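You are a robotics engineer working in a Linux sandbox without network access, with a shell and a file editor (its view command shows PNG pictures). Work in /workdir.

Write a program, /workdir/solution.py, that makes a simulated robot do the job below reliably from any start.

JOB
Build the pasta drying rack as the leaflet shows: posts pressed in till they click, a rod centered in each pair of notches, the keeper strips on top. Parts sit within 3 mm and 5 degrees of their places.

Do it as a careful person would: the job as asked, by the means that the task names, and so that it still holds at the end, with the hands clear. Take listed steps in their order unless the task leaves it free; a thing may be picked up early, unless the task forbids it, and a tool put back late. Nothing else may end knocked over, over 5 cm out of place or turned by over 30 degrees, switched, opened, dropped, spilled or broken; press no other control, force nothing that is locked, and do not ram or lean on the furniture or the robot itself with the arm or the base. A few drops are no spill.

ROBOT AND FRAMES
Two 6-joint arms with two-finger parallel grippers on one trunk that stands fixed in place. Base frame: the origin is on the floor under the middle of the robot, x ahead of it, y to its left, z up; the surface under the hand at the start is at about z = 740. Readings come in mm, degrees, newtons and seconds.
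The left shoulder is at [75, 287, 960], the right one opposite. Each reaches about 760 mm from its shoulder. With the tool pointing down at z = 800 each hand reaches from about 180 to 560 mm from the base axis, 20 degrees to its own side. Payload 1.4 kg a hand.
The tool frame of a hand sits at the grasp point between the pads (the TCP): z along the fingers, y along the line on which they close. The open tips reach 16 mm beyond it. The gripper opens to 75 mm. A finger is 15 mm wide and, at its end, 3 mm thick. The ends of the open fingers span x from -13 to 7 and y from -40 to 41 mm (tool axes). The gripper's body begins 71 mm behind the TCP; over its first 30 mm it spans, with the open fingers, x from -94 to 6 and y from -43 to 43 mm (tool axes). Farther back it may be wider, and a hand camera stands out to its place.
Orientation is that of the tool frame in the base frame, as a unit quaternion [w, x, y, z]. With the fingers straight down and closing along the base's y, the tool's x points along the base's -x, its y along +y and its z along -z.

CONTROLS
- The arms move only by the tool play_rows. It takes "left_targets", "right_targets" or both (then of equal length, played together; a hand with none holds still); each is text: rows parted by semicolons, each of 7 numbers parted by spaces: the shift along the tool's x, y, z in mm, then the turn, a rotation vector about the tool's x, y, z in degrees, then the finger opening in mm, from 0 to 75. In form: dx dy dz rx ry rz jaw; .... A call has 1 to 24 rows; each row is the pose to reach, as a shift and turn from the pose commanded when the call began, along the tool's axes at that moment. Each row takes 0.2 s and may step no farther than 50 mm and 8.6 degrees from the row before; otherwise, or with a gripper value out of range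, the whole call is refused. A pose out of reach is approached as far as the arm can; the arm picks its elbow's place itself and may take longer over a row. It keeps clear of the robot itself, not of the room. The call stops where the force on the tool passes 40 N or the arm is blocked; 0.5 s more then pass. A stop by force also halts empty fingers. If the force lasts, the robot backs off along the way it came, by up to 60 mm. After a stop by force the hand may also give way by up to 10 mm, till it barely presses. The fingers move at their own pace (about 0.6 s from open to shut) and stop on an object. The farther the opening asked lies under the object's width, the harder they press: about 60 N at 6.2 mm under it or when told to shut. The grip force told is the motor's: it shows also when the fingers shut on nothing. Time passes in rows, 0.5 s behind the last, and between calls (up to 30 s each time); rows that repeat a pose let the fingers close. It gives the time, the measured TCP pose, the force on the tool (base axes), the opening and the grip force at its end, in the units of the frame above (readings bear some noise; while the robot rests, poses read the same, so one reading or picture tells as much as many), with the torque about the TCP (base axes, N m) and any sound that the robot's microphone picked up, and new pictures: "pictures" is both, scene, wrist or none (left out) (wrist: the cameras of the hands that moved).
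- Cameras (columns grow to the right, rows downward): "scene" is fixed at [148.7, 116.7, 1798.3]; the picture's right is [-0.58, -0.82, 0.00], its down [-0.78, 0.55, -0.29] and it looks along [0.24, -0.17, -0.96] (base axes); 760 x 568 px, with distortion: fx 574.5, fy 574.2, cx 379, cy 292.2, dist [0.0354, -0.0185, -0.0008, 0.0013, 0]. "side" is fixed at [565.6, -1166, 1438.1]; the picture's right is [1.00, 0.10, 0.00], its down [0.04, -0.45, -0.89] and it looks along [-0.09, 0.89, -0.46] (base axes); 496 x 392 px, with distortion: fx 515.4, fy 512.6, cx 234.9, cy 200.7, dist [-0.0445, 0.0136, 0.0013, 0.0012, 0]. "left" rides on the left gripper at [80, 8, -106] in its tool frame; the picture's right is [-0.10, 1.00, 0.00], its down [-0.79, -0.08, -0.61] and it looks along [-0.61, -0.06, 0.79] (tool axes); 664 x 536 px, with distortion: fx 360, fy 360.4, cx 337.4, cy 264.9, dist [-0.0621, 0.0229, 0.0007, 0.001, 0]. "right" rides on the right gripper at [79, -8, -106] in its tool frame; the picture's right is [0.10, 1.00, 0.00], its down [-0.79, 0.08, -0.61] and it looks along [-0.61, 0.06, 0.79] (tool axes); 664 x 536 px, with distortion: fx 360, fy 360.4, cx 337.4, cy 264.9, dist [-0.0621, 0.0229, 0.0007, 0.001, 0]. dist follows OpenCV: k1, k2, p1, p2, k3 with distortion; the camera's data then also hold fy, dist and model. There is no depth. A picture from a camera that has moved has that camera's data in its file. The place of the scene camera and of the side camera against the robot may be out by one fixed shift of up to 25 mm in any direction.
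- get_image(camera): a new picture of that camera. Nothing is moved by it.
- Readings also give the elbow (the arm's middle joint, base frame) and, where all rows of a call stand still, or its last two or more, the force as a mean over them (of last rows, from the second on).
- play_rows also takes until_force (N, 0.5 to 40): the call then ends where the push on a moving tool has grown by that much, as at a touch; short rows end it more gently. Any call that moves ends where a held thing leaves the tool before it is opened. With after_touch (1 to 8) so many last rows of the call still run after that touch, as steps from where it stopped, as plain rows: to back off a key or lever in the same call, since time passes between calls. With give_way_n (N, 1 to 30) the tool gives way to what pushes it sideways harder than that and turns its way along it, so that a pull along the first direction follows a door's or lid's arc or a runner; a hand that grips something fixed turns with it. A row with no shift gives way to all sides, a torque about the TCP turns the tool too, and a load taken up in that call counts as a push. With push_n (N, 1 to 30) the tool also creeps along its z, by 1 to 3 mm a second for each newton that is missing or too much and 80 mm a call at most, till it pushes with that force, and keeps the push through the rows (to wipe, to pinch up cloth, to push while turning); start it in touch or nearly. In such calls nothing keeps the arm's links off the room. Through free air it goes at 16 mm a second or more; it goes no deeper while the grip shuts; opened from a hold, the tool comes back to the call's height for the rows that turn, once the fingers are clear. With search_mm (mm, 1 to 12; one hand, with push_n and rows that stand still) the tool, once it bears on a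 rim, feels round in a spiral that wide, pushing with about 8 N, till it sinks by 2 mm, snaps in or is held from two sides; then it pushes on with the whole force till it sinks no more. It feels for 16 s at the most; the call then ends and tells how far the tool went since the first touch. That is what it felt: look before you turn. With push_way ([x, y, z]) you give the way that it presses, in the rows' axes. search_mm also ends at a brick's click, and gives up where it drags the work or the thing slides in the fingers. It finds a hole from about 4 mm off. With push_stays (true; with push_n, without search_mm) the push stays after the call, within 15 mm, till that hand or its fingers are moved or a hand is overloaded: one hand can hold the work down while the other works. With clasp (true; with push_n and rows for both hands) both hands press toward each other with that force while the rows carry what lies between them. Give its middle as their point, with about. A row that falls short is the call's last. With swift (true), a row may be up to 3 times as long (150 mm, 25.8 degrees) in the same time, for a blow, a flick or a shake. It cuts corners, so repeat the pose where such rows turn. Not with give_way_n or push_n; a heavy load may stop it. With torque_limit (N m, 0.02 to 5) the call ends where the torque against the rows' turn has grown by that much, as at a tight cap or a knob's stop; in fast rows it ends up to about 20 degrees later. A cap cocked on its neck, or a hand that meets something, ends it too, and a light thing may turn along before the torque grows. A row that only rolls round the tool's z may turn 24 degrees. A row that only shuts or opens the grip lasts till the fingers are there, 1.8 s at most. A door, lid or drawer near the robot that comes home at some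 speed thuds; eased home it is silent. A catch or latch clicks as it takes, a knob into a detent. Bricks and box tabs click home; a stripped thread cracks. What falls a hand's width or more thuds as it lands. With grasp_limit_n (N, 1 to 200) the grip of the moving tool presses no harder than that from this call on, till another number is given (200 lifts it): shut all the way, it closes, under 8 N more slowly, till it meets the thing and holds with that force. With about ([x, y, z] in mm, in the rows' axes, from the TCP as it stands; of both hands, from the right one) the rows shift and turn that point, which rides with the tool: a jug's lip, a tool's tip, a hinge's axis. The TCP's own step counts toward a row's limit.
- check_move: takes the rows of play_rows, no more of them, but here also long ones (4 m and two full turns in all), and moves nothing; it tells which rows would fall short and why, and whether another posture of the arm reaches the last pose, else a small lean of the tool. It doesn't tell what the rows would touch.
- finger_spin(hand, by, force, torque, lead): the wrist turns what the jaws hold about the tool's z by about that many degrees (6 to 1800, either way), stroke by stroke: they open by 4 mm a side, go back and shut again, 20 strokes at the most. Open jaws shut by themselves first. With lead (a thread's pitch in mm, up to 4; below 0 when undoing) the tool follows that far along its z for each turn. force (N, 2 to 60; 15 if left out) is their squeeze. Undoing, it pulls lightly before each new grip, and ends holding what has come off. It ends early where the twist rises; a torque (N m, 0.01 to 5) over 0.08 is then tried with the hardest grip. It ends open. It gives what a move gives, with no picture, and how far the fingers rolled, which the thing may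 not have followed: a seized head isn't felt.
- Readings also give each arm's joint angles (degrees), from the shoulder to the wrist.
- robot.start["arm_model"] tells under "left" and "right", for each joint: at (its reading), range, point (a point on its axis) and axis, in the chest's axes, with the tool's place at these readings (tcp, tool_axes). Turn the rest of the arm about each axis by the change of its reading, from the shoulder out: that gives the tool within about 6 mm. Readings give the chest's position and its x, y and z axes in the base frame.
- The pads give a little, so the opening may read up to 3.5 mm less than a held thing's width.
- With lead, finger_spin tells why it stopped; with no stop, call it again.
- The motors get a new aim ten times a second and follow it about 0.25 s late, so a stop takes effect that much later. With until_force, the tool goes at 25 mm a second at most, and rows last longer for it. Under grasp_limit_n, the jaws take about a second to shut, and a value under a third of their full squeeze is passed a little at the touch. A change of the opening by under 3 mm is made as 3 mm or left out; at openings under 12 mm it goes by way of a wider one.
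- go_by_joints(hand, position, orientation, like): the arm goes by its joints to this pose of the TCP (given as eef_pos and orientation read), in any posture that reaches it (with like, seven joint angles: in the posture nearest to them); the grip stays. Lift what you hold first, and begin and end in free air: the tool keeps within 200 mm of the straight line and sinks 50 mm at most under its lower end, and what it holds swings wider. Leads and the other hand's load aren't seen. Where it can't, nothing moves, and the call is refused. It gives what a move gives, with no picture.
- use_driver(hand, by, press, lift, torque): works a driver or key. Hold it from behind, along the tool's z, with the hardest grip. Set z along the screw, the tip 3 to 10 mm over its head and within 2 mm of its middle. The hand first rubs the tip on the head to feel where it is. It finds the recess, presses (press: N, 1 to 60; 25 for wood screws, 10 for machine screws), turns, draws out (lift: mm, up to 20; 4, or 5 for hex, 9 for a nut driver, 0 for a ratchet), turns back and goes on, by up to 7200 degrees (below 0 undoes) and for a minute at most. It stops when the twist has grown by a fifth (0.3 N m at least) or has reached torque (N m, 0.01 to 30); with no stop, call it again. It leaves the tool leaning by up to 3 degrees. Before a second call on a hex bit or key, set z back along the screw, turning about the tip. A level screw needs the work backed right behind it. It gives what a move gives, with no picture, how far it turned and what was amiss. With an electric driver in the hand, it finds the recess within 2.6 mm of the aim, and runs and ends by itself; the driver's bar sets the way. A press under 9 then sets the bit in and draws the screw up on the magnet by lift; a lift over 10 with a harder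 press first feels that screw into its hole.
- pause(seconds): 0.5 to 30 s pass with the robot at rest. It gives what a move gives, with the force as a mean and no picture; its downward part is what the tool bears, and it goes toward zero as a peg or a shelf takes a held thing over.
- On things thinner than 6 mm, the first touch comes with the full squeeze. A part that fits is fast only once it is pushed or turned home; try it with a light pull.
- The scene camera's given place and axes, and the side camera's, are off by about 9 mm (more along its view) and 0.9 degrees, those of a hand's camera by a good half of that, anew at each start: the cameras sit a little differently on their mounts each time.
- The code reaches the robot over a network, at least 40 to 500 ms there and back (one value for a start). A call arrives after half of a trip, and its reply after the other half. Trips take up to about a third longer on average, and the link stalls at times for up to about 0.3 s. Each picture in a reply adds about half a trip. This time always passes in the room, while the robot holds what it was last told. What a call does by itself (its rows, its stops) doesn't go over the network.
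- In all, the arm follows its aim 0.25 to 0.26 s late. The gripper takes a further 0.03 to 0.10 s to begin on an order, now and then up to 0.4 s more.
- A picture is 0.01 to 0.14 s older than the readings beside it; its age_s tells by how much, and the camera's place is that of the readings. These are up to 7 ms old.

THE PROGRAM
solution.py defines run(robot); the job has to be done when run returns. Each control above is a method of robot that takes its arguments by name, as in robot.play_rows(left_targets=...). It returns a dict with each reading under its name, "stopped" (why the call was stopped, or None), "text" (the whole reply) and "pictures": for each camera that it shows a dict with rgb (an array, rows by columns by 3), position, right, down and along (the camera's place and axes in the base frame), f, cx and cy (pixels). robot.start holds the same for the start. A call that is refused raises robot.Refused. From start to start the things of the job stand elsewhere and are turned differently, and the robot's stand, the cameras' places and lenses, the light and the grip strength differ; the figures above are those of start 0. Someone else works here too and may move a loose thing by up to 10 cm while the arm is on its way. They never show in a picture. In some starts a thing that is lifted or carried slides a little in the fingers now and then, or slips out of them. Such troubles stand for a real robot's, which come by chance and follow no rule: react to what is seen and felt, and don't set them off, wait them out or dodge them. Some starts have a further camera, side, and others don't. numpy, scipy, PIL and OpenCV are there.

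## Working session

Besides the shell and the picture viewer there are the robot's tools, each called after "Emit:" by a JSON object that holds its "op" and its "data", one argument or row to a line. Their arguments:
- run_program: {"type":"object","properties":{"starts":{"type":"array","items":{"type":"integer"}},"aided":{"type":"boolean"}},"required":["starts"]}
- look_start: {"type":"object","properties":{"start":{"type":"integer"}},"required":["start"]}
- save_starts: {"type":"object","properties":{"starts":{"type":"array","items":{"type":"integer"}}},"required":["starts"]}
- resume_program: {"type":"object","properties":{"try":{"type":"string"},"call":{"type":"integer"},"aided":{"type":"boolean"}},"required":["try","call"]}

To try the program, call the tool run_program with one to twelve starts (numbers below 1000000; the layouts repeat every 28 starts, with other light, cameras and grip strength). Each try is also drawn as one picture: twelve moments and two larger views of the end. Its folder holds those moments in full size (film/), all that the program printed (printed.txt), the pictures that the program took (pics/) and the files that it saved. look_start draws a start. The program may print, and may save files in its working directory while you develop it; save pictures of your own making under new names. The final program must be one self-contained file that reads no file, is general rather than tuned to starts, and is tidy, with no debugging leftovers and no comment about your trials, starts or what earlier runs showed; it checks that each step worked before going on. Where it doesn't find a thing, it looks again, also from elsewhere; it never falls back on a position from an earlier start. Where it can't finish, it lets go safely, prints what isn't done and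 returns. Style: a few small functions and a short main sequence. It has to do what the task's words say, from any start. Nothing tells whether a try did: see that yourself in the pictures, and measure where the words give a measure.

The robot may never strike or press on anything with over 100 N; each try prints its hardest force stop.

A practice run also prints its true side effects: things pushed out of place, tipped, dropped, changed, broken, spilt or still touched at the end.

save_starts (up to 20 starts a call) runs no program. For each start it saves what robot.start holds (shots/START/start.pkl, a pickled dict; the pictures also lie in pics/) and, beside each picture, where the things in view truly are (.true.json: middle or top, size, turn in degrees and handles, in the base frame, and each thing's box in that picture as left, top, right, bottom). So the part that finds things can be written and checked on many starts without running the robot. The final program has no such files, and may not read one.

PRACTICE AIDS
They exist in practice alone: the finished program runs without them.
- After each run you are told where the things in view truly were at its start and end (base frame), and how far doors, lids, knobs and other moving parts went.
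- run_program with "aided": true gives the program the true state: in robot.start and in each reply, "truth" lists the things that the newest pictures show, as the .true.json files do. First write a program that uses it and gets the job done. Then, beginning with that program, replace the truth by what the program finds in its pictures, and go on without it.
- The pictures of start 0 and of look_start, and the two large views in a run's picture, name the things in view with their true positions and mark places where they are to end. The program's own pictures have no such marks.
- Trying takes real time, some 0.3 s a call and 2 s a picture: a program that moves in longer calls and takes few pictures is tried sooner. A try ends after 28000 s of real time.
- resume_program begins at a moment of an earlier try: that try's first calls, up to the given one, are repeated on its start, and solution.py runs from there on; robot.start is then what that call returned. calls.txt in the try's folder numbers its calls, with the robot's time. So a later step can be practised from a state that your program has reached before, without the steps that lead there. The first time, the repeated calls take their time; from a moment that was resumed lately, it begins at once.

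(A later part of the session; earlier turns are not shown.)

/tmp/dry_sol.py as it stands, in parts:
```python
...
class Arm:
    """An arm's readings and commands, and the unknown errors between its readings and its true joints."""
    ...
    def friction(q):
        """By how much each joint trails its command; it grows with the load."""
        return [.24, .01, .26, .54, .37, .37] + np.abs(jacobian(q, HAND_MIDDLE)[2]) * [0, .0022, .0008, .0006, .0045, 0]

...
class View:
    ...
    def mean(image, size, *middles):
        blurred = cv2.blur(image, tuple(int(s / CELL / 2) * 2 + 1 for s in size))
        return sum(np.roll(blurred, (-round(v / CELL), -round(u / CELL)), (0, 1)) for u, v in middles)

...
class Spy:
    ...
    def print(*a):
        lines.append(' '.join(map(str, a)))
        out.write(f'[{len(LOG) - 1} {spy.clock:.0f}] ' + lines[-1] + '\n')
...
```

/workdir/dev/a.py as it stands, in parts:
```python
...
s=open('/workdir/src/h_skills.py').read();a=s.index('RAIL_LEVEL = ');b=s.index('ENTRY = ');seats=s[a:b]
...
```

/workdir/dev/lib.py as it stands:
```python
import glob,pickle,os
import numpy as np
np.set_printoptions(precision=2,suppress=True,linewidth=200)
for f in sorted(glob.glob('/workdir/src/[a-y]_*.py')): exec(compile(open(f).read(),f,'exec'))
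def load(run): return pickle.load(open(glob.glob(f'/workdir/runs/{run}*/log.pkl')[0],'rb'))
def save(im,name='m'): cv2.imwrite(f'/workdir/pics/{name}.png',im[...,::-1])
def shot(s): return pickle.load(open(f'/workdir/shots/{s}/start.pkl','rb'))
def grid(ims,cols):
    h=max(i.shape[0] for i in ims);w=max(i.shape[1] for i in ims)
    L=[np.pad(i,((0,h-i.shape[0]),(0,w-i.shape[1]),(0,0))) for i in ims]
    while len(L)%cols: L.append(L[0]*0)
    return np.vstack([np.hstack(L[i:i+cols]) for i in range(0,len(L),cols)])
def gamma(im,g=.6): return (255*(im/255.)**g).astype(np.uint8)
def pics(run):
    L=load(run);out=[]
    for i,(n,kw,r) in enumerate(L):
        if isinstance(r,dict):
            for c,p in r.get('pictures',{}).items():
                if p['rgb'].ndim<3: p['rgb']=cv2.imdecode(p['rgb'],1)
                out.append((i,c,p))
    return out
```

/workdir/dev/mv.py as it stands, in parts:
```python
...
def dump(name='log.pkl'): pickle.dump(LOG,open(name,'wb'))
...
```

```bash
cd /workdir/dev; export PYTHONPATH=$PYTHONPATH:/workdir/dev OMP_NUM_THREADS=1 OPENBLAS_NUM_THREADS=1; cat > lead3.py <<'E'
from lib import *
D=pickle.load(open('/tmp/leads.pkl','rb'));S=[]
# sequences of small moves
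for n,R in D.items():
    for h in('left','right'):
        seq=[]
        for r in [r for r in R if r['h']==h]:
            dq=r['q']-r['q0'];dc=r['C'][-1]-r['C'][0]
            if np.isnan(dc).any() or abs(dq).max()>14 or abs(r['w']-(seq[-1]['w'] if seq else r['w']))>3:
                if len(seq)>1: S.append(seq)
                seq=[]
                continue
            if r['contact'] or abs(dc).max()<.05: continue
            way=np.sign(dq)*(abs(dq)>.15);trail=r['C'][-1]-r['q']
            seq.append(dict(n=n,h=h,w=r['w'],q=r['q'],way=way,dq=dq,trail=trail,fr=Arm.friction(r['q']),held=r['jaw']==0,i=r['i']))
pickle.dump(S,open('/tmp/seq.pkl','wb'));print(len(S),sum(map(len,S)))
A=[e for s in S for e in s];way=np.array([e['way'] for e in A]);tr=np.array([e['trail'] for e in A]);fr=np.array([e['fr'] for e in A]);held=np.array([e['held'] for e in A]);dq=np.array([e['dq'] for e in A])
res=tr-way*fr
for j in range(6):
    print('J',j+1,*[f'{"held" if H else "free"}{w:+d}: n={k.sum()} {res[k,j].mean():.2f}±{res[k,j].std():.2f}' for H in(0,1) for w in(1,-1) for k in[(way[:,j]==w)&(held==H)]],sep=' | ')
print('by size of move: mean and sd of way*res')
for j in range(6): print(j+1,*[f'{(way*res)[k,j].mean():.2f}±{(way*res)[k,j].std():.2f}' for a,b in((.15,.4),(.4,.8),(.8,1.5),(1.5,3),(3,14)) for k in[(abs(dq[:,j])>a)&(abs(dq[:,j])<b)]])
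# correlations within a sequence
for j in range(6):
    o=[]
    for same in(1,-1):
        P=np.array([(a['trail'][j]-a['way'][j]*a['fr'][j],b['trail'][j]-b['way'][j]*b['fr'][j]) for s in S for k,a in enumerate(s) for b in s[k+1:k+4] if a['way'][j]*b['way'][j]==same])
        o.append(f'{"same" if same>0 else "opp"} n={len(P)} r={np.corrcoef(P.T)[0,1]:.2f}')
    names=np.array([e['n']+e['h'] for e in A]);M=[np.mean((way*res/fr)[k,j]) for n in set(names) for k in[(names==n)&(way[:,j]!=0)] if k.sum()>25]
    print(j+1,*o,'per-run friction scale sd',np.std(M).round(2),np.percentile(M,[0,50,100]))
E
python lead3.py
```

```text
1116 7131
J | 1 | free+1: n=1007 0.02±0.24 | free-1: n=815 0.00±0.16 | held+1: n=1010 -0.02±0.31 | held-1: n=992 0.03±0.32
J | 2 | free+1: n=2035 -0.11±0.23 | free-1: n=64 0.27±1.18 | held+1: n=1780 -0.21±0.36 | held-1: n=1706 -0.21±0.30
J | 3 | free+1: n=1152 -0.04±0.30 | free-1: n=829 -0.07±0.32 | held+1: n=2932 -0.17±0.46 | held-1: n=1336 -0.37±0.46
J | 4 | free+1: n=155 -0.13±0.34 | free-1: n=1994 -0.11±0.36 | held+1: n=1575 -0.06±1.02 | held-1: n=3202 -0.14±0.94
J | 5 | free+1: n=590 -0.02±0.37 | free-1: n=656 -0.08±0.22 | held+1: n=823 -0.16±0.38 | held-1: n=984 -0.04±0.37
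J | 6 | free+1: n=938 0.04±0.31 | free-1: n=697 -0.01±0.19 | held+1: n=946 -0.61±1.18 | held-1: n=1012 -0.22±0.87
by size of move: mean and sd of way*res
1 -0.04±0.27 -0.00±0.26 0.02±0.33 0.05±0.22 -0.01±0.20
2 0.05±0.42 -0.01±0.44 -0.07±0.34 -0.09±0.27 -0.10±0.29
3 0.02±0.58 -0.01±0.46 -0.03±0.41 -0.03±0.42 0.13±0.51
4 -0.13±1.34 0.08±1.03 0.17±0.75 0.08±0.79 -0.01±0.74
5 -0.03±0.34 -0.01±0.33 0.02±0.36 -0.07±0.60 0.03±0.45
6 -0.05±0.58 -0.07±0.78 -0.16±0.95 -0.14±1.10 -0.10±1.55
1 same n=2233 r=0.72 opp n=1901 r=0.67 per-run friction scale sd 0.23 [-0.56 -0.12  0.6 ]
2 same n=5187 r=0.64 opp n=3969 r=0.32 per-run friction scale sd 0.1 [-0.36 -0.07  0.17]
3 same n=6235 r=0.55 opp n=5050 r=0.29 per-run friction scale sd 0.17 [-0.55  0.02  0.3 ]
4 same n=7594 r=0.75 opp n=6263 r=0.70 per-run friction scale sd 0.22 [-0.6   0.2   0.59]
5 same n=1527 r=0.64 opp n=1467 r=0.44 per-run friction scale sd 0.18 [-0.38 -0.05  0.57]
6 same n=2455 r=0.84 opp n=1871 r=0.68 per-run friction scale sd 0.28 [-1.16 -0.18  0.24]
```

```bash
cd /workdir/dev; export PYTHONPATH=$PYTHONPATH:/workdir/dev OMP_NUM_THREADS=1 OPENBLAS_NUM_THREADS=1; cat > lead4.py <<'E'
from lib import *
S=pickle.load(open('/tmp/seq.pkl','rb'))
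def sim(gb,gf,gl,floor,keepf=1):
    F={};E=[]
    for s in S:
        f=F.setdefault(s[0]['n']+s[0]['h'],np.zeros(6));b=np.zeros(6);l=np.zeros(6);n=np.zeros(6)
        for k,e in enumerate(s):
            w=e['way'];on=w!=0;m=(e['trail']-w*(e['fr']*(1+f)+l)-b)*on
            if s[0]['held']: E.append(np.where(on&(n>0),m,np.nan))
            mc=np.where(n>0,np.clip(m,-.8,.8),m);b+=mc*np.where(n>0,np.maximum(floor,gb/(n+1)),gb)
            l+=gl*w*mc*(n>0);f+=gf*w*mc/e['fr']*(n>0);n+=on
    return np.nanpercentile(abs(np.array(E)),[50,80],0)
for p in[(1,0,0,1),(1,0,0,0),(1,0,0,.3),(1,0,0,.5),(1,.02,0,.5),(1,.05,0,.5),(1,.1,0,.5),(1,.05,.1,.5),(1,.05,.2,.5),(1,0,.2,.5),(1,.05,.1,.4),(1,.05,.1,.3),(1,.05,.1,.65)]: print(p,*sim(*p))
E
python lead4.py
```

```text
(1, 0, 0, 1) [0.15 0.18 0.27 0.31 0.22 0.33] [0.26 0.36 0.52 0.63 0.39 0.7 ]
(1, 0, 0, 0) [0.11 0.16 0.23 0.28 0.16 0.24] [0.22 0.31 0.45 0.58 0.31 0.54]
(1, 0, 0, 0.3) [0.11 0.16 0.23 0.29 0.16 0.26] [0.22 0.31 0.44 0.58 0.31 0.57]
(1, 0, 0, 0.5) [0.12 0.16 0.24 0.29 0.17 0.27] [0.23 0.32 0.46 0.59 0.33 0.61]
(1, 0.02, 0, 0.5) [0.11 0.16 0.22 0.27 0.14 0.2 ] [0.21 0.31 0.43 0.56 0.29 0.44]
(1, 0.05, 0, 0.5) [0.1  0.16 0.22 0.28 0.14 0.18] [0.2  0.31 0.43 0.56 0.28 0.42]
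(1, 0.1, 0, 0.5) [0.1  0.16 0.22 0.28 0.15 0.18] [0.2  0.31 0.44 0.56 0.29 0.42]
(1, 0.05, 0.1, 0.5) [0.1  0.16 0.22 0.28 0.15 0.17] [0.2  0.31 0.43 0.56 0.29 0.42]
(1, 0.05, 0.2, 0.5) [0.11 0.16 0.22 0.29 0.15 0.18] [0.21 0.32 0.44 0.57 0.3  0.43]
(1, 0, 0.2, 0.5) [0.11 0.16 0.22 0.28 0.15 0.19] [0.22 0.31 0.43 0.57 0.3  0.43]
(1, 0.05, 0.1, 0.4) [0.1  0.15 0.21 0.28 0.14 0.17] [0.2  0.31 0.43 0.56 0.29 0.42]
(1, 0.05, 0.1, 0.3) [0.1  0.15 0.21 0.27 0.14 0.17] [0.2  0.3  0.42 0.56 0.29 0.42]
(1, 0.05, 0.1, 0.65) [0.1  0.16 0.23 0.29 0.16 0.18] [0.2  0.32 0.44 0.58 0.3  0.42]
```

```bash
cd /workdir; grep -l "search_mm" dev/*.py runs/*/solution.py src_*/*.py 2>/dev/null; grep -h "search_mm" dev/*.py runs/*/solution.py | sort | uniq -c | cut -c1-220; grep -l "push_n" dev/*.py runs/*/solution.py
```

```text
dev/x1.py
runs/012_start8/solution.py
```

```bash
cd /workdir; cat dev/x1.py; ls runs/012_start8; cut -c1-260 runs/012_start8/printed.txt | head -60; cat dev/aid.py
```

```text
def run(robot):
    class W: pass
    w = W(); w.robot = robot; w.heard = ''
    start = robot.start
    def q_of(r):
        return (np.delete(r['right_joint angles'], 2) - [0, 0, 90, 0, 90, 0]) * [1, 1, 1, 1, -1, 1]
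    root = shifted(60, -300, 960)
    def show(tag, r):
        ex = [l for l in r['text'].split('\n') if not l.startswith(('left_', 'right_', 'chest', 'clock')) and 'allow a turn' not in l]
        print(tag, r['clock'], r['right_eef_pos'], r['right_contact_force'], r.get('right_mean force'), r['right_wrist_torque'], ex)
    def anchor(r):
        T = root @ link_poses(q_of(r))[6]
        r = robot.go_by_joints(hand='right', position=T[:3, 3].tolist(), orientation=np.roll(Rotation.from_matrix(T[:3, :3]).as_quat(), 1).tolist())
        return T, r
    show('start', start)
    T, r = anchor(start)
    q = q_of(r)
    point = np.array([-8, 0, 8.])
    def cmd(f):
        return root @ link_poses(q + (-f * Z) @ jacobian(q, apply(link_poses(q)[6], (0, 0, 0)))[:3] / STIFFNESS)[6]
    for f in np.arange(3, 30, 1.5):
        G = cmd(f)
        row = ' '.join(f'{v:.3f}' for v in (*offset(T, G), 0))
        r = robot.play_rows(right_targets=';'.join([row] * 3)); T = G
        show(f'f {f} lag {norm(G[:3,3]-r["right_eef_pos"]):.0f} {joint_angles(inv(root)@G)-q_of(r)}', r)
        if r['stopped']: break
    T, r = anchor(r)
    for f in (10, 20, 28, 28):
        r = robot.play_rows(right_targets=';'.join(['0 0 0 0 0 0 0'] * 20), push_n=f, push_way=(T[:3, :3].T @ -Z).tolist())
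        show(f'push {f}', r)
    r = robot.pause(seconds=1); show('after', r)
calls.txt
film
film.png
log.pkl
printed.txt
solution.py
start 133.9 [420.6, 227.5, 950.0] [-0.7, -0.3, 2.7] None [-0.24, 0.18, 0.05] []
f 3.0 lag 32 [ 0.2   1.23  0.93  3.1  -0.27  0.05] 136.7 [421.9, 226.1, 949.2] [0.3, 0.9, 3.1] [0.03, -0.06, 3.51] [-0.02, 0.02, -0.03] []
f 4.5 lag 48 [ 0.3   1.79  1.4   4.6  -0.45  0.13] 138.3 [422.2, 225.6, 948.0] [-2.8, -1.9, 3.7] [-3.41, -3.71, 3.22] [0.12, -0.03, -0.05] []
f 6.0 lag 64 [ 0.3   2.46  1.87  6.1  -0.53  0.1 ] 139.9 [421.8, 225.5, 947.5] [-2.0, -0.9, 5.4] [-1.95, -2.54, 4.7] [0.04, -0.07, -0.02] []
f 7.5 lag 79 [ 0.1   3.12  2.24  7.7  -0.52  0.08] 141.5 [420.9, 225.9, 946.7] [1.3, 1.7, 8.4] [1.22, 1.99, 7.71] [-0.04, 0.01, 0.02] []
f 9.0 lag 95 [ 0.1   3.89  2.3   9.6  -0.6   0.05] 143.1 [420.3, 225.7, 946.2] [1.9, 3.9, 8.3] [3.28, 4.04, 9.12] [-0.09, 0.0, -0.03] []
f 10.5 lag 119 [ 0.1   4.75  2.87 12.5  -0.78 -0.17] 145.2 [422.3, 229.1, 953.0] [0.3, 0.5, -0.1] [0.52, 0.3, 10.05] [0.18, -0.09, -0.02] ['stops so far: 1', 'stopped in row 3 (right hand): the arm was blocked; the commanded pose is now the measured one']
push 10 151.5 [427.7, 237.8, 947.3] [-1.2, -3.7, 8.3] [-0.29, -0.72, 6.64] [-0.27, 0.31, -0.04] ['stops so far: 1']
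push 20 157.0 [443.2, 265.9, 949.1] [0.1, 0.3, 0.3] [-4.72, -6.52, 12.65] [0.19, 0.01, -0.08] ['stops so far: 2', 'stopped in row 20 (right hand): the arm was blocked; the commanded pose is now the measured one']
push 28 162.0 [459.7, 298.9, 945.6] [-6.4, -10.4, 8.5] [-9.29, -13.33, 7.25] [0.15, 0.33, -0.06] ['stops so far: 2']
push 28 167.5 [475.6, 331.5, 950.7] [-6.1, -9.5, 1.2] [-8.43, -11.81, 11.52] [0.29, 0.11, -0.1] ['stops so far: 3', 'stopped in row 20 (right hand): the arm was blocked; the commanded pose is now the measured one']
after 169.5 [476.3, 331.8, 951.4] [-4.7, -6.4, 1.1] [-4.71, -6.16, 0.81] [0.31, 0.04, -0.05] ['stops so far: 3']
calls 14 real 65 cpu 0


def aim(at, az=0, tilt=0, roll=0, side=0):
    return pose(at, (0, 0, az)) @ turned(0, 180 - tilt, 0) @ turned(side, 0, 0) @ turned(0, 0, roll)


UP = turned(0, -90, 0)


def from_truth(world, truth):
    seen = set()
    todo = {k: world.of_kind(k) for k in ('base', 'rail', 'strip', 'rod', 'post')}
    posts = []
    for t in truth:
        k = t['name'].split()[-1]; c = np.array(t['centre'])
        if (k, tuple(c)) in seen or k not in todo: continue
        seen.add((k, tuple(c)))
        if k == 'post': posts.append((c, t['yaw'])); continue
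        p = todo[k].pop(0); p.known = True
        z = dict(base=740, rail=751, strip=746, rod=758)[k]
        p.put(pose((c[0], c[1], z), (0, 0, t['yaw'])), [.5, .5, .5 * (k == 'rod'), 0, 0, .4])
    posts.sort(key=lambda p: p[0][0]); a, b = posts[0][0], posts[1][0]
    for i, p in enumerate(todo['post']):
        c = a + i * (b - a); p.known = True
        p.put(pose((c[0], c[1], 748 + TENON)) @ UP, [1, 1 + i, 1 + i, 0, .5, .5])


def viewpoints_old(world, arm, target, n=300, dist=(220, 380)):
    """random clear postures whose camera has the target in the open part of its picture"""
    out = []
    for _ in range(n):
        R = aim((0, 0, 0), RANDOM.uniform(-70, 70), RANDOM.uniform(-15, 70), RANDOM.uniform(-100, 100), RANDOM.uniform(-35, 35))
        d = apply(R, unit(np.array([-.3, 0, .95])))
        R[:3, 3] = target - d * RANDOM.uniform(*dist) - apply(R, arm.camera.local[:3, 3])
        out.append(R)
    q = arm.posture(np.array(out)); q = q[leeway(q) > 6]
    return q[world.clearance(arm, q) > 35]


def show(world, name, tag=''):
    v = world.view(name); parts = [p for p in world.parts if p.known]
    t = v.fit(parts); s = t.sum(0)
    print('look', len(LOG) - 1, name, tag, '%d/%d' % (s[1], s[0]), '|u| %.1f' % norm(v.last[2]) if hasattr(v, 'last') else '')
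    return v


def begin(robot, n=5):
    w = World(robot); from_truth(w, robot.start['truth'])
    if w.base.pose()[1, 0] < 0: w.base.put(w.base.pose() @ turned(0, 0, 180), [.5, .5, 0, 0, 0, .4])
    L, R = w.arms['left'], w.arms['right']
    for a in (L, R): w.anchor(a)
    for a in (L, R):
        w.glide(a, shifted(0, 0, max(0, 1040 - a.pose()[2, 3])) @ a.pose() @ turned(0, -8, 0), 150)
        home(w, a)
    w.look('scene', 'side')
    for a in (L, R):
        for k in range(n):
            q = viewpoints(a, w.base.pose()[:3, 3] + [-60, 60 * a.side, 20], (220, 380))[:60]
            w.travel(a, q[w.clearance(a, q) > 35][0]); w.look(a.name)
        home(w, a)
    return w, L, R


def home(w, a): w.travel(a, a.posture(aim((330, 450 * a.side, 1070), 20 * a.side, 35)))
def sounds(): return [l for l in LOG[-1][2]['text'].split('\n') if l and not l.startswith(('left_', 'right_', 'chest', 'clock')) and 'allow a turn' not in l]
```

```bash
cd /workdir; ls; wc -l src/*.py; cat dev/mk.sh; cat src/c_estimate.py
```

```text
__pycache__
dev
k0.py
pics
runs
shots
solution.py
src
src_014
src_015
src_017
src_018b
start0
summ.py
  121 src/a_geometry.py
  172 src/b_shapes.py
  220 src/c_estimate.py
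  203 src/d_views.py
  194 src/e_finding.py
  229 src/f_motion.py
  127 src/g_grasps.py
  186 src/h_looking.py
  193 src/h_skills.py
  218 src/i_building.py
   26 src/z_main.py
 1889 total
#!/bin/bash
# mk.sh exp.py : experiment build;  mk.sh : dev build of the full program;  mk.sh dry : only /tmp/dry_sol.py
cd /workdir/dev
cat ../src/[a-z]_*.py wrap.py > /tmp/dry_sol.py
if [ "$1" = dry ]; then exit; elif [ -n "$1" ]; then cat ../src/[a-y]_*.py aid.py $1 wrap.py > ../solution.py; else cp /tmp/dry_sol.py ../solution.py; fi
python -m py_compile ../solution.py && wc -l ../solution.py


# ---------------------------------------------------------------- the estimate

class Estimate:
    """An extended Kalman filter. Its members own the unknowns, it keeps their covariance."""

    def __init__(self):
        self.covariance, self.first_doubt, self.members = np.zeros((0, 0)), np.zeros(0), []

    def add(self, member, doubt):
        n = len(self.covariance)
        self.members.append(member)
        self.covariance, self.first_doubt = np.pad(self.covariance, (0, len(doubt))), np.r_[self.first_doubt, doubt]
        index = np.arange(n, n + len(doubt))
        self.forget(index)
        return index

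    def forget(self, index):
        self.fade(index, 0, self.first_doubt[index])

    def fade(self, index, keep, doubt):
        """Keep that share of what is known of these unknowns, and add doubt."""
        self.covariance[index] *= keep
        self.covariance[:, index] *= keep
        self.covariance[index, index] += np.square(doubt) + 1e-8

    def correct(self, change):
        for member in self.members:
            member.correct(change[member.index])

    def saved(self):
        return self.covariance.copy(), [dict(vars(member)) for member in self.members]

    def restore(self, saved):
        self.covariance = saved[0].copy()
        for member, state in zip(self.members, saved[1]):
            vars(member).update(state)


class Frame:
    """A pose with six unknowns (shift and turn in its own axes), riding on its parent."""

    def __init__(self, estimate, local, doubt, parent=None):
        self.estimate, self.local, self.parent = estimate, local, parent
        self.index = estimate.add(self, np.broadcast_to(doubt, 6))

    def pose(self):
        return self.parent.pose() @ self.local if self.parent else self.local

    def put(self, T, doubt, parent=None):
        self.local, self.parent = inv(parent.pose()) @ T if parent else T, parent
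        self.estimate.fade(self.index, 0, doubt)

    def blur(self, doubt, about=np.zeros(3)):
        """Allow for a shift, and a turn about this point, that may have happened unseen."""
        G = np.block([[np.eye(3), np.radians(np.cross(np.eye(3), about))], [np.zeros((3, 3)), np.eye(3)]]) * doubt
        self.estimate.covariance[np.ix_(self.index, self.index)] += G @ G.T

    def correct(self, change):
        self.local = self.local @ pose(change[:3], change[3:])

    def slopes(self, points, ways):
        """How far points that ride on this frame go along these ways, for each unknown."""
        T = self.pose()
        J = self.parent.slopes(points, ways) if self.parent else np.zeros((len(points), len(self.estimate.covariance)))
        J[:, self.index] += np.c_[ways @ T[:3, :3], np.radians(np.cross(points - T[:3, 3], ways)) @ T[:3, :3]]
        return J


class Part(Frame):
    def __init__(self, estimate, shape):
        super().__init__(estimate, turned(0, 0, 90), 0)
        self.shape, self.kind = shape, shape.kind
        self.known = False      # whether the pose can be trusted
        self.seat = None        # the place in the rack that it fills
        self.clicked = False
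        self.fallen = False
        self.setbacks = 0       # failed tries at taking hold of it; they call for another grasp or another part

    def astray(self):
        """For one that is missing: whether it is a bar that has been seen before, and so may lie in any way."""
        return self.kind in SEATS and self.pose()[2, 3] > 0

    def lose(self):
        self.put(self.pose(), 0, None if isinstance(self.parent, Arm) else self.parent)
        self.known = False


class Arm:
    """An arm's readings and commands, and the unknown errors between its readings and its true joints."""
    SLACK = .05
    PLAY = np.array([.15, .06, .02, .02, .04, .03])         # half of each joint's backlash

    def __init__(self, estimate, name, start):
        self.estimate, self.name, self.side = estimate, name, 1 if name == 'left' else -1
        self.root = shifted(60, 300 * self.side, 960)
        self.shoulder = Frame(estimate, self.root, [9, 9, 9, .5, .5, .5])
        doubt = np.r_[1, 1.3, 1.3, 3, 3, 2,                  # zero points
                      0, .25, .2, .25, .2, .1,               # sag
                      .05, .03, .03, .03, .04, .04,          # backlash
                      [self.SLACK] * 6]                      # the rest, anew in each posture
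        self.errors, self.index = np.r_[np.zeros(12), -self.PLAY, np.zeros(6)], estimate.add(self, doubt)
        self.flank = np.zeros(6)        # where the motors stand in their backlash, from -1 to 1
        self.bias = np.zeros(6)         # added to the commands, going by the last miss
        self.q, self.command, self.held = None, None, None
        self.read(start)
        self.opening, self.parked = 75, self.out_of_view(start['pictures']['scene']['position'])
        mount = inv(self.root @ link_poses(self.q)[6]) @ camera_pose(start['pictures'][name])
        self.camera = Frame(estimate, mount, [4, 4, 4, .4, .4, .4], self)

    @property
    def rest(self):
        """The posture drawn back from over the table; less so with a part in the hand."""
        return np.array([40 * self.side, -35, 15, 60, 0, 0.]) if self.held else self.parked

    def out_of_view(self, eye):
        """The folded posture that hides least of the table from this eye."""
        table = np.array(list(itertools.product(range(170, 660, 20), range(-560, 661, 20), [TABLE])))
        postures = [np.array([swing * self.side, -45, 33, 60, 0, 0.]) for swing in (45, 55, 65, 75, 85)]
        return max(postures, key=lambda posture: in_sight(table, eye, self.all_balls(posture), []).sum())

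    def read(self, reply):
        angles = np.delete(reply[self.name + '_joint angles'], 2) - [0, 0, 90, 0, 90, 0]
        q = angles * [-self.side, 1, 1, 1, self.side, -self.side]
        miss = reply[self.name + '_eef_pos'] - (self.root @ link_poses(q)[6])[:3, 3]
        J = np.radians(jacobian(q))
        q = q + J.T @ np.linalg.solve(J @ J.T + 3 * np.eye(3), miss)
        if self.q is not None:
            keep = np.exp(-np.abs(q - self.q).max() / 15)
            self.errors[18:] *= keep
            self.estimate.fade(self.index[18:], keep, self.SLACK * np.sqrt(1 - keep ** 2))
            pull = (joint_angles(inv(self.root) @ self.command) - q) / self.friction(q) if self.command is not None else 0
            slight = np.abs(q - self.q) < 2 * self.PLAY + .1
            self.flank = np.clip(np.where(slight, self.flank + (q - self.q) / self.PLAY, 1.3 * pull), -1, 1)
        self.q, self.width = q, reply[self.name + '_gripper_width']
        self.force = np.array(reply.get(self.name + '_mean force', reply[self.name + '_contact_force']))  # DEV
        self.basis = self.error_basis(q, self.flank)
        self.correct(0)

    @staticmethod
    def error_basis(q, flank):
        weight = -jacobian(q, HAND_MIDDLE)[2] / [1, 400, 300, 120, 60, 20]
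        return np.c_[np.eye(6), np.diag(weight), np.diag(flank), np.eye(6)]

    @staticmethod
    def friction(q):
        """By how much each joint trails its command; it grows with the load."""
        return [.24, .01, .26, .54, .37, .37] + np.abs(jacobian(q, HAND_MIDDLE)[2]) * [0, .0022, .0008, .0006, .0045, 0]

    def correct(self, change):
        self.errors = self.errors + change
        self.joints = self.q + self.basis @ self.errors
        self.links = link_poses(self.joints)

    def pose(self):
        return self.shoulder.local @ self.links[6]

    def slopes(self, points, ways):
        J = self.shoulder.slopes(points, ways)
        for k, (T, (_, axis)) in enumerate(zip(self.shoulder.local @ self.links, LINKS)):
            J[:, self.index] += np.outer(np.radians(np.cross(points - T[:3, 3], ways) @ T[:3, axis]), self.basis[k])
        return J

    def posture(self, T):
        """True joint angles that bring the tool to T."""
        return joint_angles(inv(self.shoulder.local) @ T)

    def order(self, joints, way):
        """What to command for these true angles, reached turning this way; where the way is 0, the joint is left slack."""
        return joints - self.error_basis(joints, way) @ self.errors + way * (self.friction(joints) + way * self.bias)

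    @staticmethod
    def yielding(joints, force, point=(0, 0, 0)):
        """By how much the soft joints give way when a point on the tool bears down with this force."""
        return -force * jacobian(joints, point)[..., 2, :] / STIFFNESS

    def balls(self, joints=None, opening=None, root=None):
        """Middles (postures, balls, 3) and radii of the balls that make up the arm; the hand's come last."""
        root = self.shoulder.local if root is None else root
        links = root @ link_poses(np.atleast_2d(self.joints if joints is None else joints))
        finger = FINGER_BALLS + [0, (self.width if opening is None else opening) / 2, 0, 0]
        groups = LINK_BALLS + [(6, np.r_[HAND_BALLS, finger, finger * [1, -1, 1, 1]])]
        return (np.concatenate([apply(links[k], balls[:, :3]) for k, balls in groups], 1),
                np.concatenate([balls[:, 3] for _, balls in groups]))

    def bulk(self, postures, opening=None, cargo=True):
        """The same for the arm together with what it holds."""
        middles, radii = self.balls(postures, opening or max(self.width, self.opening))
        if cargo and self.held:
            balls = self.held.shape.balls()
            carried = self.shoulder.local @ link_poses(postures)[6] @ self.held.local
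            middles, radii = np.concatenate([middles, apply(carried, balls[:, :3])], 1), np.r_[radii, balls[:, 3]]
        return middles, radii

    def all_balls(self, joints=None):
        """Rows of x, y, z and radius."""
        middles, radii = self.balls(joints)
        return np.c_[middles.reshape(-1, 3), np.tile(radii, len(middles))]


# ---------------------------------------------------------------- pictures

TEAL = np.array([.605, 1, .97])


def camera_pose(picture):
    T = shifted(*picture['position'])
    T[:3, :3] = Rotation.from_matrix(np.c_[picture['right'], picture['down'], picture['along']]).as_matrix()
    return T


def project(picture, camera, points):
    local = apply(inv(camera), points)
    x, y = np.clip(local[:, :2] / np.maximum(local[:, 2:], 1e-3), -3, 3).T
    k1, k2, p1, p2 = picture.get('dist', np.zeros(4))[:4]
    r2 = x * x + y * y
    gain = 1 + k1 * np.minimum(r2, 2.5) + k2 * np.minimum(r2, 2.5) ** 2
    return np.c_[picture['cx'] + picture['f'] * (x * gain + 2 * p1 * x * y + p2 * (r2 + 2 * x * x)),
                 picture['cy'] + picture.get('fy', picture['f']) * (y * gain + p1 * (r2 + 2 * y * y) + 2 * p2 * x * y)]
```

```bash
cd /workdir; cat src/f_motion.py
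```

```text
# ---------------------------------------------------------------- the robot in its surroundings

STIFFNESS = np.array([80, 80, 80, 10, 10, 10]) * 1000 * np.pi / 180     # N mm per degree
WEIGHT = {'post': .5, 'rail': .8, 'rod': .15, 'strip': .55}
EMPTY = 5                                                               # jaws shut further than this hold nothing
STRIDE = np.array([1.6, 1.6, 1.4, 1, .8, .6])                           # how much a joint's turn counts in a way's length
BODY = [(np.eye(4), *np.split(PLATE.solids[0], (3, 6))), (np.eye(4), (-80, -40, 840), (20, 40, 1800), False),
        *[(pose((60, y, 0), (0, -90, 0)), (840, -48, -48), (990, 48, 48), True) for y in (-300, 300)]]


def gaps(points, solids):
    """Distance of each point from the nearest solid."""
    gap = np.full(points.shape[:-1], np.inf)
    for T, low, high, round_ in solids:
        d = np.abs((points - T[:3, 3]) @ T[:3, :3] - np.add(low, high) / 2)
        if round_:
            d[..., 1], d[..., 2] = np.hypot(d[..., 1], d[..., 2]), 0
        gap = np.minimum(gap, (np.maximum(d - np.subtract(high, low) / 2, 0) ** 2).sum(-1))
    return np.sqrt(gap)


class World:
    """The robot, what is known of the things around it, and the plain moves."""

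    def __init__(self, robot):
        self.robot, self.estimate, self.clicks = robot, Estimate(), 0
        self.arms = {name: Arm(self.estimate, name, robot.start) for name in ('left', 'right')}
        self.cameras = {name: arm.camera for name, arm in self.arms.items()}
        self.cameras['scene'] = Frame(self.estimate, camera_pose(robot.start['pictures']['scene']), [15, 15, 15, .7, .7, .7])
        self.casts = {name: [] for name in self.cameras}
        shapes = [base_shape(), holder_shape(), *[post_shape()] * 4, *[rail_shape(), strip_shape()] * 2, *[rod_shape()] * 9]
        self.parts = [Part(self.estimate, shape) for shape in shapes]
        self.base, self.holder = self.parts[:2]
        self.overviews = []     # pictures from above with everything in its place: the first, and the last few
        self.table = None       # its front right and back left corners
        self.fixtures = {'table': (np.eye(4), (-500, -1500, 0), (1500, 1500, TABLE))}
        for arm in self.arms.values():
            self.anchor(arm)

    def other(self, arm):
        return self.arms['right' if arm.name == 'left' else 'left']

    def of_kind(self, kind):
        return [part for part in self.parts if part.kind == kind]

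    def known(self):
        return [part for part in self.parts if part.known]

    def view(self, name):
        return View(self, name, self.robot.get_image(camera=name)['pictures'][name])

    def solids(self, skip=()):
        """Pose, low and high corner and roundness of all that may be hit."""
        solids = [(*box, False) for name, box in self.fixtures.items() if name not in skip]
        for part in self.parts:
            if part.known and part not in skip:
                own = part.shape.solids
                own = own if part.kind == 'post' else [np.r_[own[:, :3].min(0), own[:, 3:].max(0)]]
                solids += [(part.pose(), solid[:3], solid[3:6], solid[6]) for solid in own]
        return solids

    def clearance(self, arm, postures, solids=None, opening=None, cargo=True, partner=None, spare=0):
        """How far the arm, and what it holds, stays from everything in these postures.

        partner gives balls to keep clear of in place of the other arm as it stands.
        """
        postures = np.atleast_2d(postures)
        middles, radii = arm.bulk(postures, opening, cargo)
        as_read, sizes = arm.balls(postures - arm.errors[:6], opening, arm.root)
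        clear = np.minimum(gaps(middles, self.solids([arm.held]) if solids is None else solids) - spare, gaps(middles, BODY))
        clear = np.minimum((clear - radii)[:, 1:].min(1), (gaps(as_read, BODY) - sizes)[:, 1:].min(1) - 14)
        clear = np.minimum(clear, link_poses(postures * [0, 1, 1, 1, 1, 1])[4, :, 0, 3] - 50)    # the wrist stays ahead of the shoulder
        others = self.other(arm).all_balls() if partner is None else partner
        for k, balls in enumerate(middles):
            own = cdist(balls[FIRST_OF_HAND + 2:], balls[:FIRST_OF_WRIST]) - radii[FIRST_OF_HAND + 2:, None] - radii[:FIRST_OF_WRIST]
            other = cdist(balls, others[:, :3]) - radii[:, None] - others[:, 3]
            clear[k] = min(clear[k], own.min() - 10, other.min(initial=np.inf) - 25)
        return clear

    def route(self, arm, goal, spare, tries):
        """Postures by which the arm gets to the goal without touching anything, or None."""
        ends, solids = np.array([arm.joints, goal]), self.solids([arm.held])
        at_ends = self.clearance(arm, ends, solids, spare=spare) - 2

        def free(a, b):
            way = np.linspace(a, b, int(norm((b - a) * STRIDE) / 3) + 2)
            need = np.minimum(18, (at_ends + (.6 + spare / 25) * cdist(way * STRIDE, ends * STRIDE)).min(1))
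            return all((self.clearance(arm, way[k::4], solids, spare=spare) >= need[k::4]).all() for k in range(min(4, len(way))))

        def nearest(tree, posture):
            return min(tree, key=lambda way: norm((way[-1] - posture) * STRIDE))

        def shortened(way):
            last = next(k for k in range(len(way) - 1, 0, -1) if k == 1 or free(way[0], way[k]))
            return [way[0]] + (way[last:] if last == len(way) - 1 else shortened(way[last:]))

        if free(*ends):
            return list(ends)
        trees = [[end] for end in ends[:, None].tolist()]
        for k in range(tries):
            lure = ends[0] + RANDOM.uniform() * (goal - ends[0]) + RANDOM.normal(0, RANDOM.uniform(10, 60), 6)
            lure = ends[k % 2] - [0, 40, 0, -10, 0, 0] if k < 4 else lure       # first try going over the top
            way = nearest(trees[k % 2], lure)
            step = way[-1] + unit((lure - way[-1]) * STRIDE) / STRIDE * RANDOM.uniform(8, 35)
            step = np.clip(step, JOINT_LOW + 4, JOINT_HIGH - 4)
            if free(np.array(way[-1]), step):
                trees[k % 2].append(way + [step])
                back = nearest(trees[1 - k % 2], step)
                if free(step, np.array(back[-1])):
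                    way = list(np.array(way + [step] + back[::-1]))
                    return shortened(way[::-1] if k % 2 else way)

    def paced(self, arm, a, b):
        """Postures from a to b, a row each. The wrist trails, so the less room there is, the slower."""
        shares = np.linspace(0, 1, int(norm((b - a) * STRIDE) / 3) + 2)
        way = a + np.outer(shares, b - a)
        middles, radii = arm.bulk(way[1:])
        speed = np.clip((gaps(middles, self.solids([arm.held])) - radii).min(1) / 80, .25, .9)
        rows = np.r_[0, np.cumsum(row_counts(link_poses(way)[6]) / speed + 1e-6)]
        return a + np.outer(np.interp(eased(rows[-1]), rows / rows[-1], shares), b - a)

    def take(self, reply):
        self.clicks += reply['text'].count('snap')
        for arm in self.arms.values():
            arm.read(reply)

    def anchor(self, arm):
        """Tell the arm to be where it is, so that the pose it is commanded to is known."""
        T = arm.root @ link_poses(arm.q)[6]
        reply = self.robot.go_by_joints(hand=arm.name, position=T[:3, 3].tolist(),
                                        orientation=np.roll(Rotation.from_matrix(T[:3, :3]).as_quat(), 1).tolist())
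        arm.command = T
        self.take(reply)

    def send(self, commands, **options):
        """Play commanded poses, the same number for each arm."""
        while len(next(iter(commands.values()))):
            rows = {arm.name + '_targets': ';'.join(' '.join(f'{v:.3f}' for v in (*offset(arm.command, T), arm.opening))
                                                    for T in poses[:24]) for arm, poses in commands.items()}
            reply = self.robot.play_rows(**rows, **options)
            for arm, poses in commands.items():
                arm.command = poses[:24][-1]
            self.take(reply)
            if reply['stopped'] or 'out of reach' in reply['text']:
                for arm in commands:
                    self.anchor(arm)
                raise Trouble(f'a move ended early: {reply["stopped"] or "out of reach"}')
            if any(arm.held and arm.width < EMPTY for arm in commands):
                raise Trouble('a part has slipped out')
            commands = {arm: poses[24:] for arm, poses in commands.items()}

    def follow(self, ways, forces=0, **options):
        """Lead arms through true postures, a row each, bearing down with these forces.

        The commands lead by what friction and load take.
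        """
        commands = {}
        for arm, postures in ways.items():
            last, way, poses = arm.joints, np.zeros(6), [arm.command]
            for joints, force in zip(postures, np.broadcast_to(forces, len(postures))):
                moves = np.abs(joints - last) > .06
                way, last = np.where(moves, np.sign(joints - last), way), np.where(moves, joints, last)
                q = arm.order(joints, way) + arm.yielding(joints, force)
                if arm.held:
                    q -= arm.yielding(joints, WEIGHT[arm.held.kind], arm.held.local[:3, 3])
                poses.append(arm.root @ link_poses(np.clip(q, JOINT_LOW, JOINT_HIGH))[6])
            commands[arm] = poses
        steps = np.max([row_counts(poses) for poses in commands.values()], 0)
        self.send({arm: [T for A, B, step in zip(poses, poses[1:], steps) for T in between(A, B, int(step) + 1)]
                   for arm, poses in commands.items()}, **options)

    def travel(self, arm, goal, may_ask=True):
        """Go to a posture through free air; the other arm may be asked to make way."""
        if not leeway(goal) > 0:
            raise Trouble(f'out of the {arm.name} arm\'s reach')
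        self.unhook(arm)
        way = self.route(arm, goal, 22, 150) or self.route(arm, goal, 0, 1200)
        if way is None and may_ask:
            self.travel(self.other(arm), self.other(arm).rest, False)
            way = self.route(arm, goal, 0, 1200) or self.route(arm, goal, -9, 2400)
        if way is None:
            raise Trouble(f'no free way for the {arm.name} arm')
        arm.bias = np.zeros(6)
        self.follow({arm: np.vstack([self.paced(arm, a, b) for a, b in zip(way, way[1:])] + [goal])})

    def unhook(self, arm):
        """Lift what the arm holds till it is clear of whatever it rests in."""
        for _ in range(4 if arm.held else 0):
            balls = arm.held.shape.balls()
            if (gaps(apply(arm.held.pose(), balls[:, :3]), self.solids([arm.held])) - balls[:, 3]).min() < 12:
                self.glide(arm, shifted(0, 0, 18) @ arm.pose())

    def glide(self, arm, goal, speed=60):
        """Go straight toward a pose of the tool, as far as the arm reaches."""
        A, d = arm.pose(), offset(arm.pose(), goal)
        shares = eased(5 * max(norm(d[:3]), 4 * norm(d[3:])) / speed)
        postures = np.r_[[arm.joints], arm.posture(np.array([A @ pose(d[:3] * f, d[3:] * f) for f in shares]))]
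        postures = postures[np.minimum.accumulate(leeway(postures)) > min(0, leeway(arm.joints)) - 2]
        self.follow({arm: np.r_[postures[1:], postures[-1:]]})

    def aim(self, arm, goal, points=((0, 0, 16),)):
        """Glide through free air, and learn from what is missed.

        Each joint that moves adds its own scatter, so those that steer sideways rest if these points of the tool allow it.
        """
        before, target = arm.joints, arm.posture(goal)
        plain = arm.shoulder.local @ link_poses(np.where([1, 0, 0, 0, 1, 1], before, target))[6]
        if norm(apply(plain, points) - apply(goal, points), axis=1).max() < .8 and norm(offset(plain, goal)[3:]) < .8:
            goal, target = plain, arm.posture(plain)
        self.glide(arm, goal)
        miss = np.clip(np.nan_to_num(target - arm.joints), -.8, .8)
        arm.bias = np.where(np.abs(target - before) > .1, (arm.bias + miss) / 2, arm.bias / 2)

    def jaws(self, arm, opening, **options):
        arm.opening = opening
        self.send({arm: [arm.command]}, **options)


def row_counts(poses):
    """How many rows each step from pose to pose takes at the least."""
    return np.array([np.max(norm(offset(A, B).reshape(2, 3), axis=1) / [49, 8.4]) for A, B in zip(poses, poses[1:])])


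def eased(rows):
    """Shares of a way that takes so many rows at full speed, begun and ended gently."""
    steps = np.r_[.4, np.ones(int(rows)), .5, .2] if rows > 1 else np.r_[.7, .3]
    return np.cumsum(steps) / steps.sum()
```

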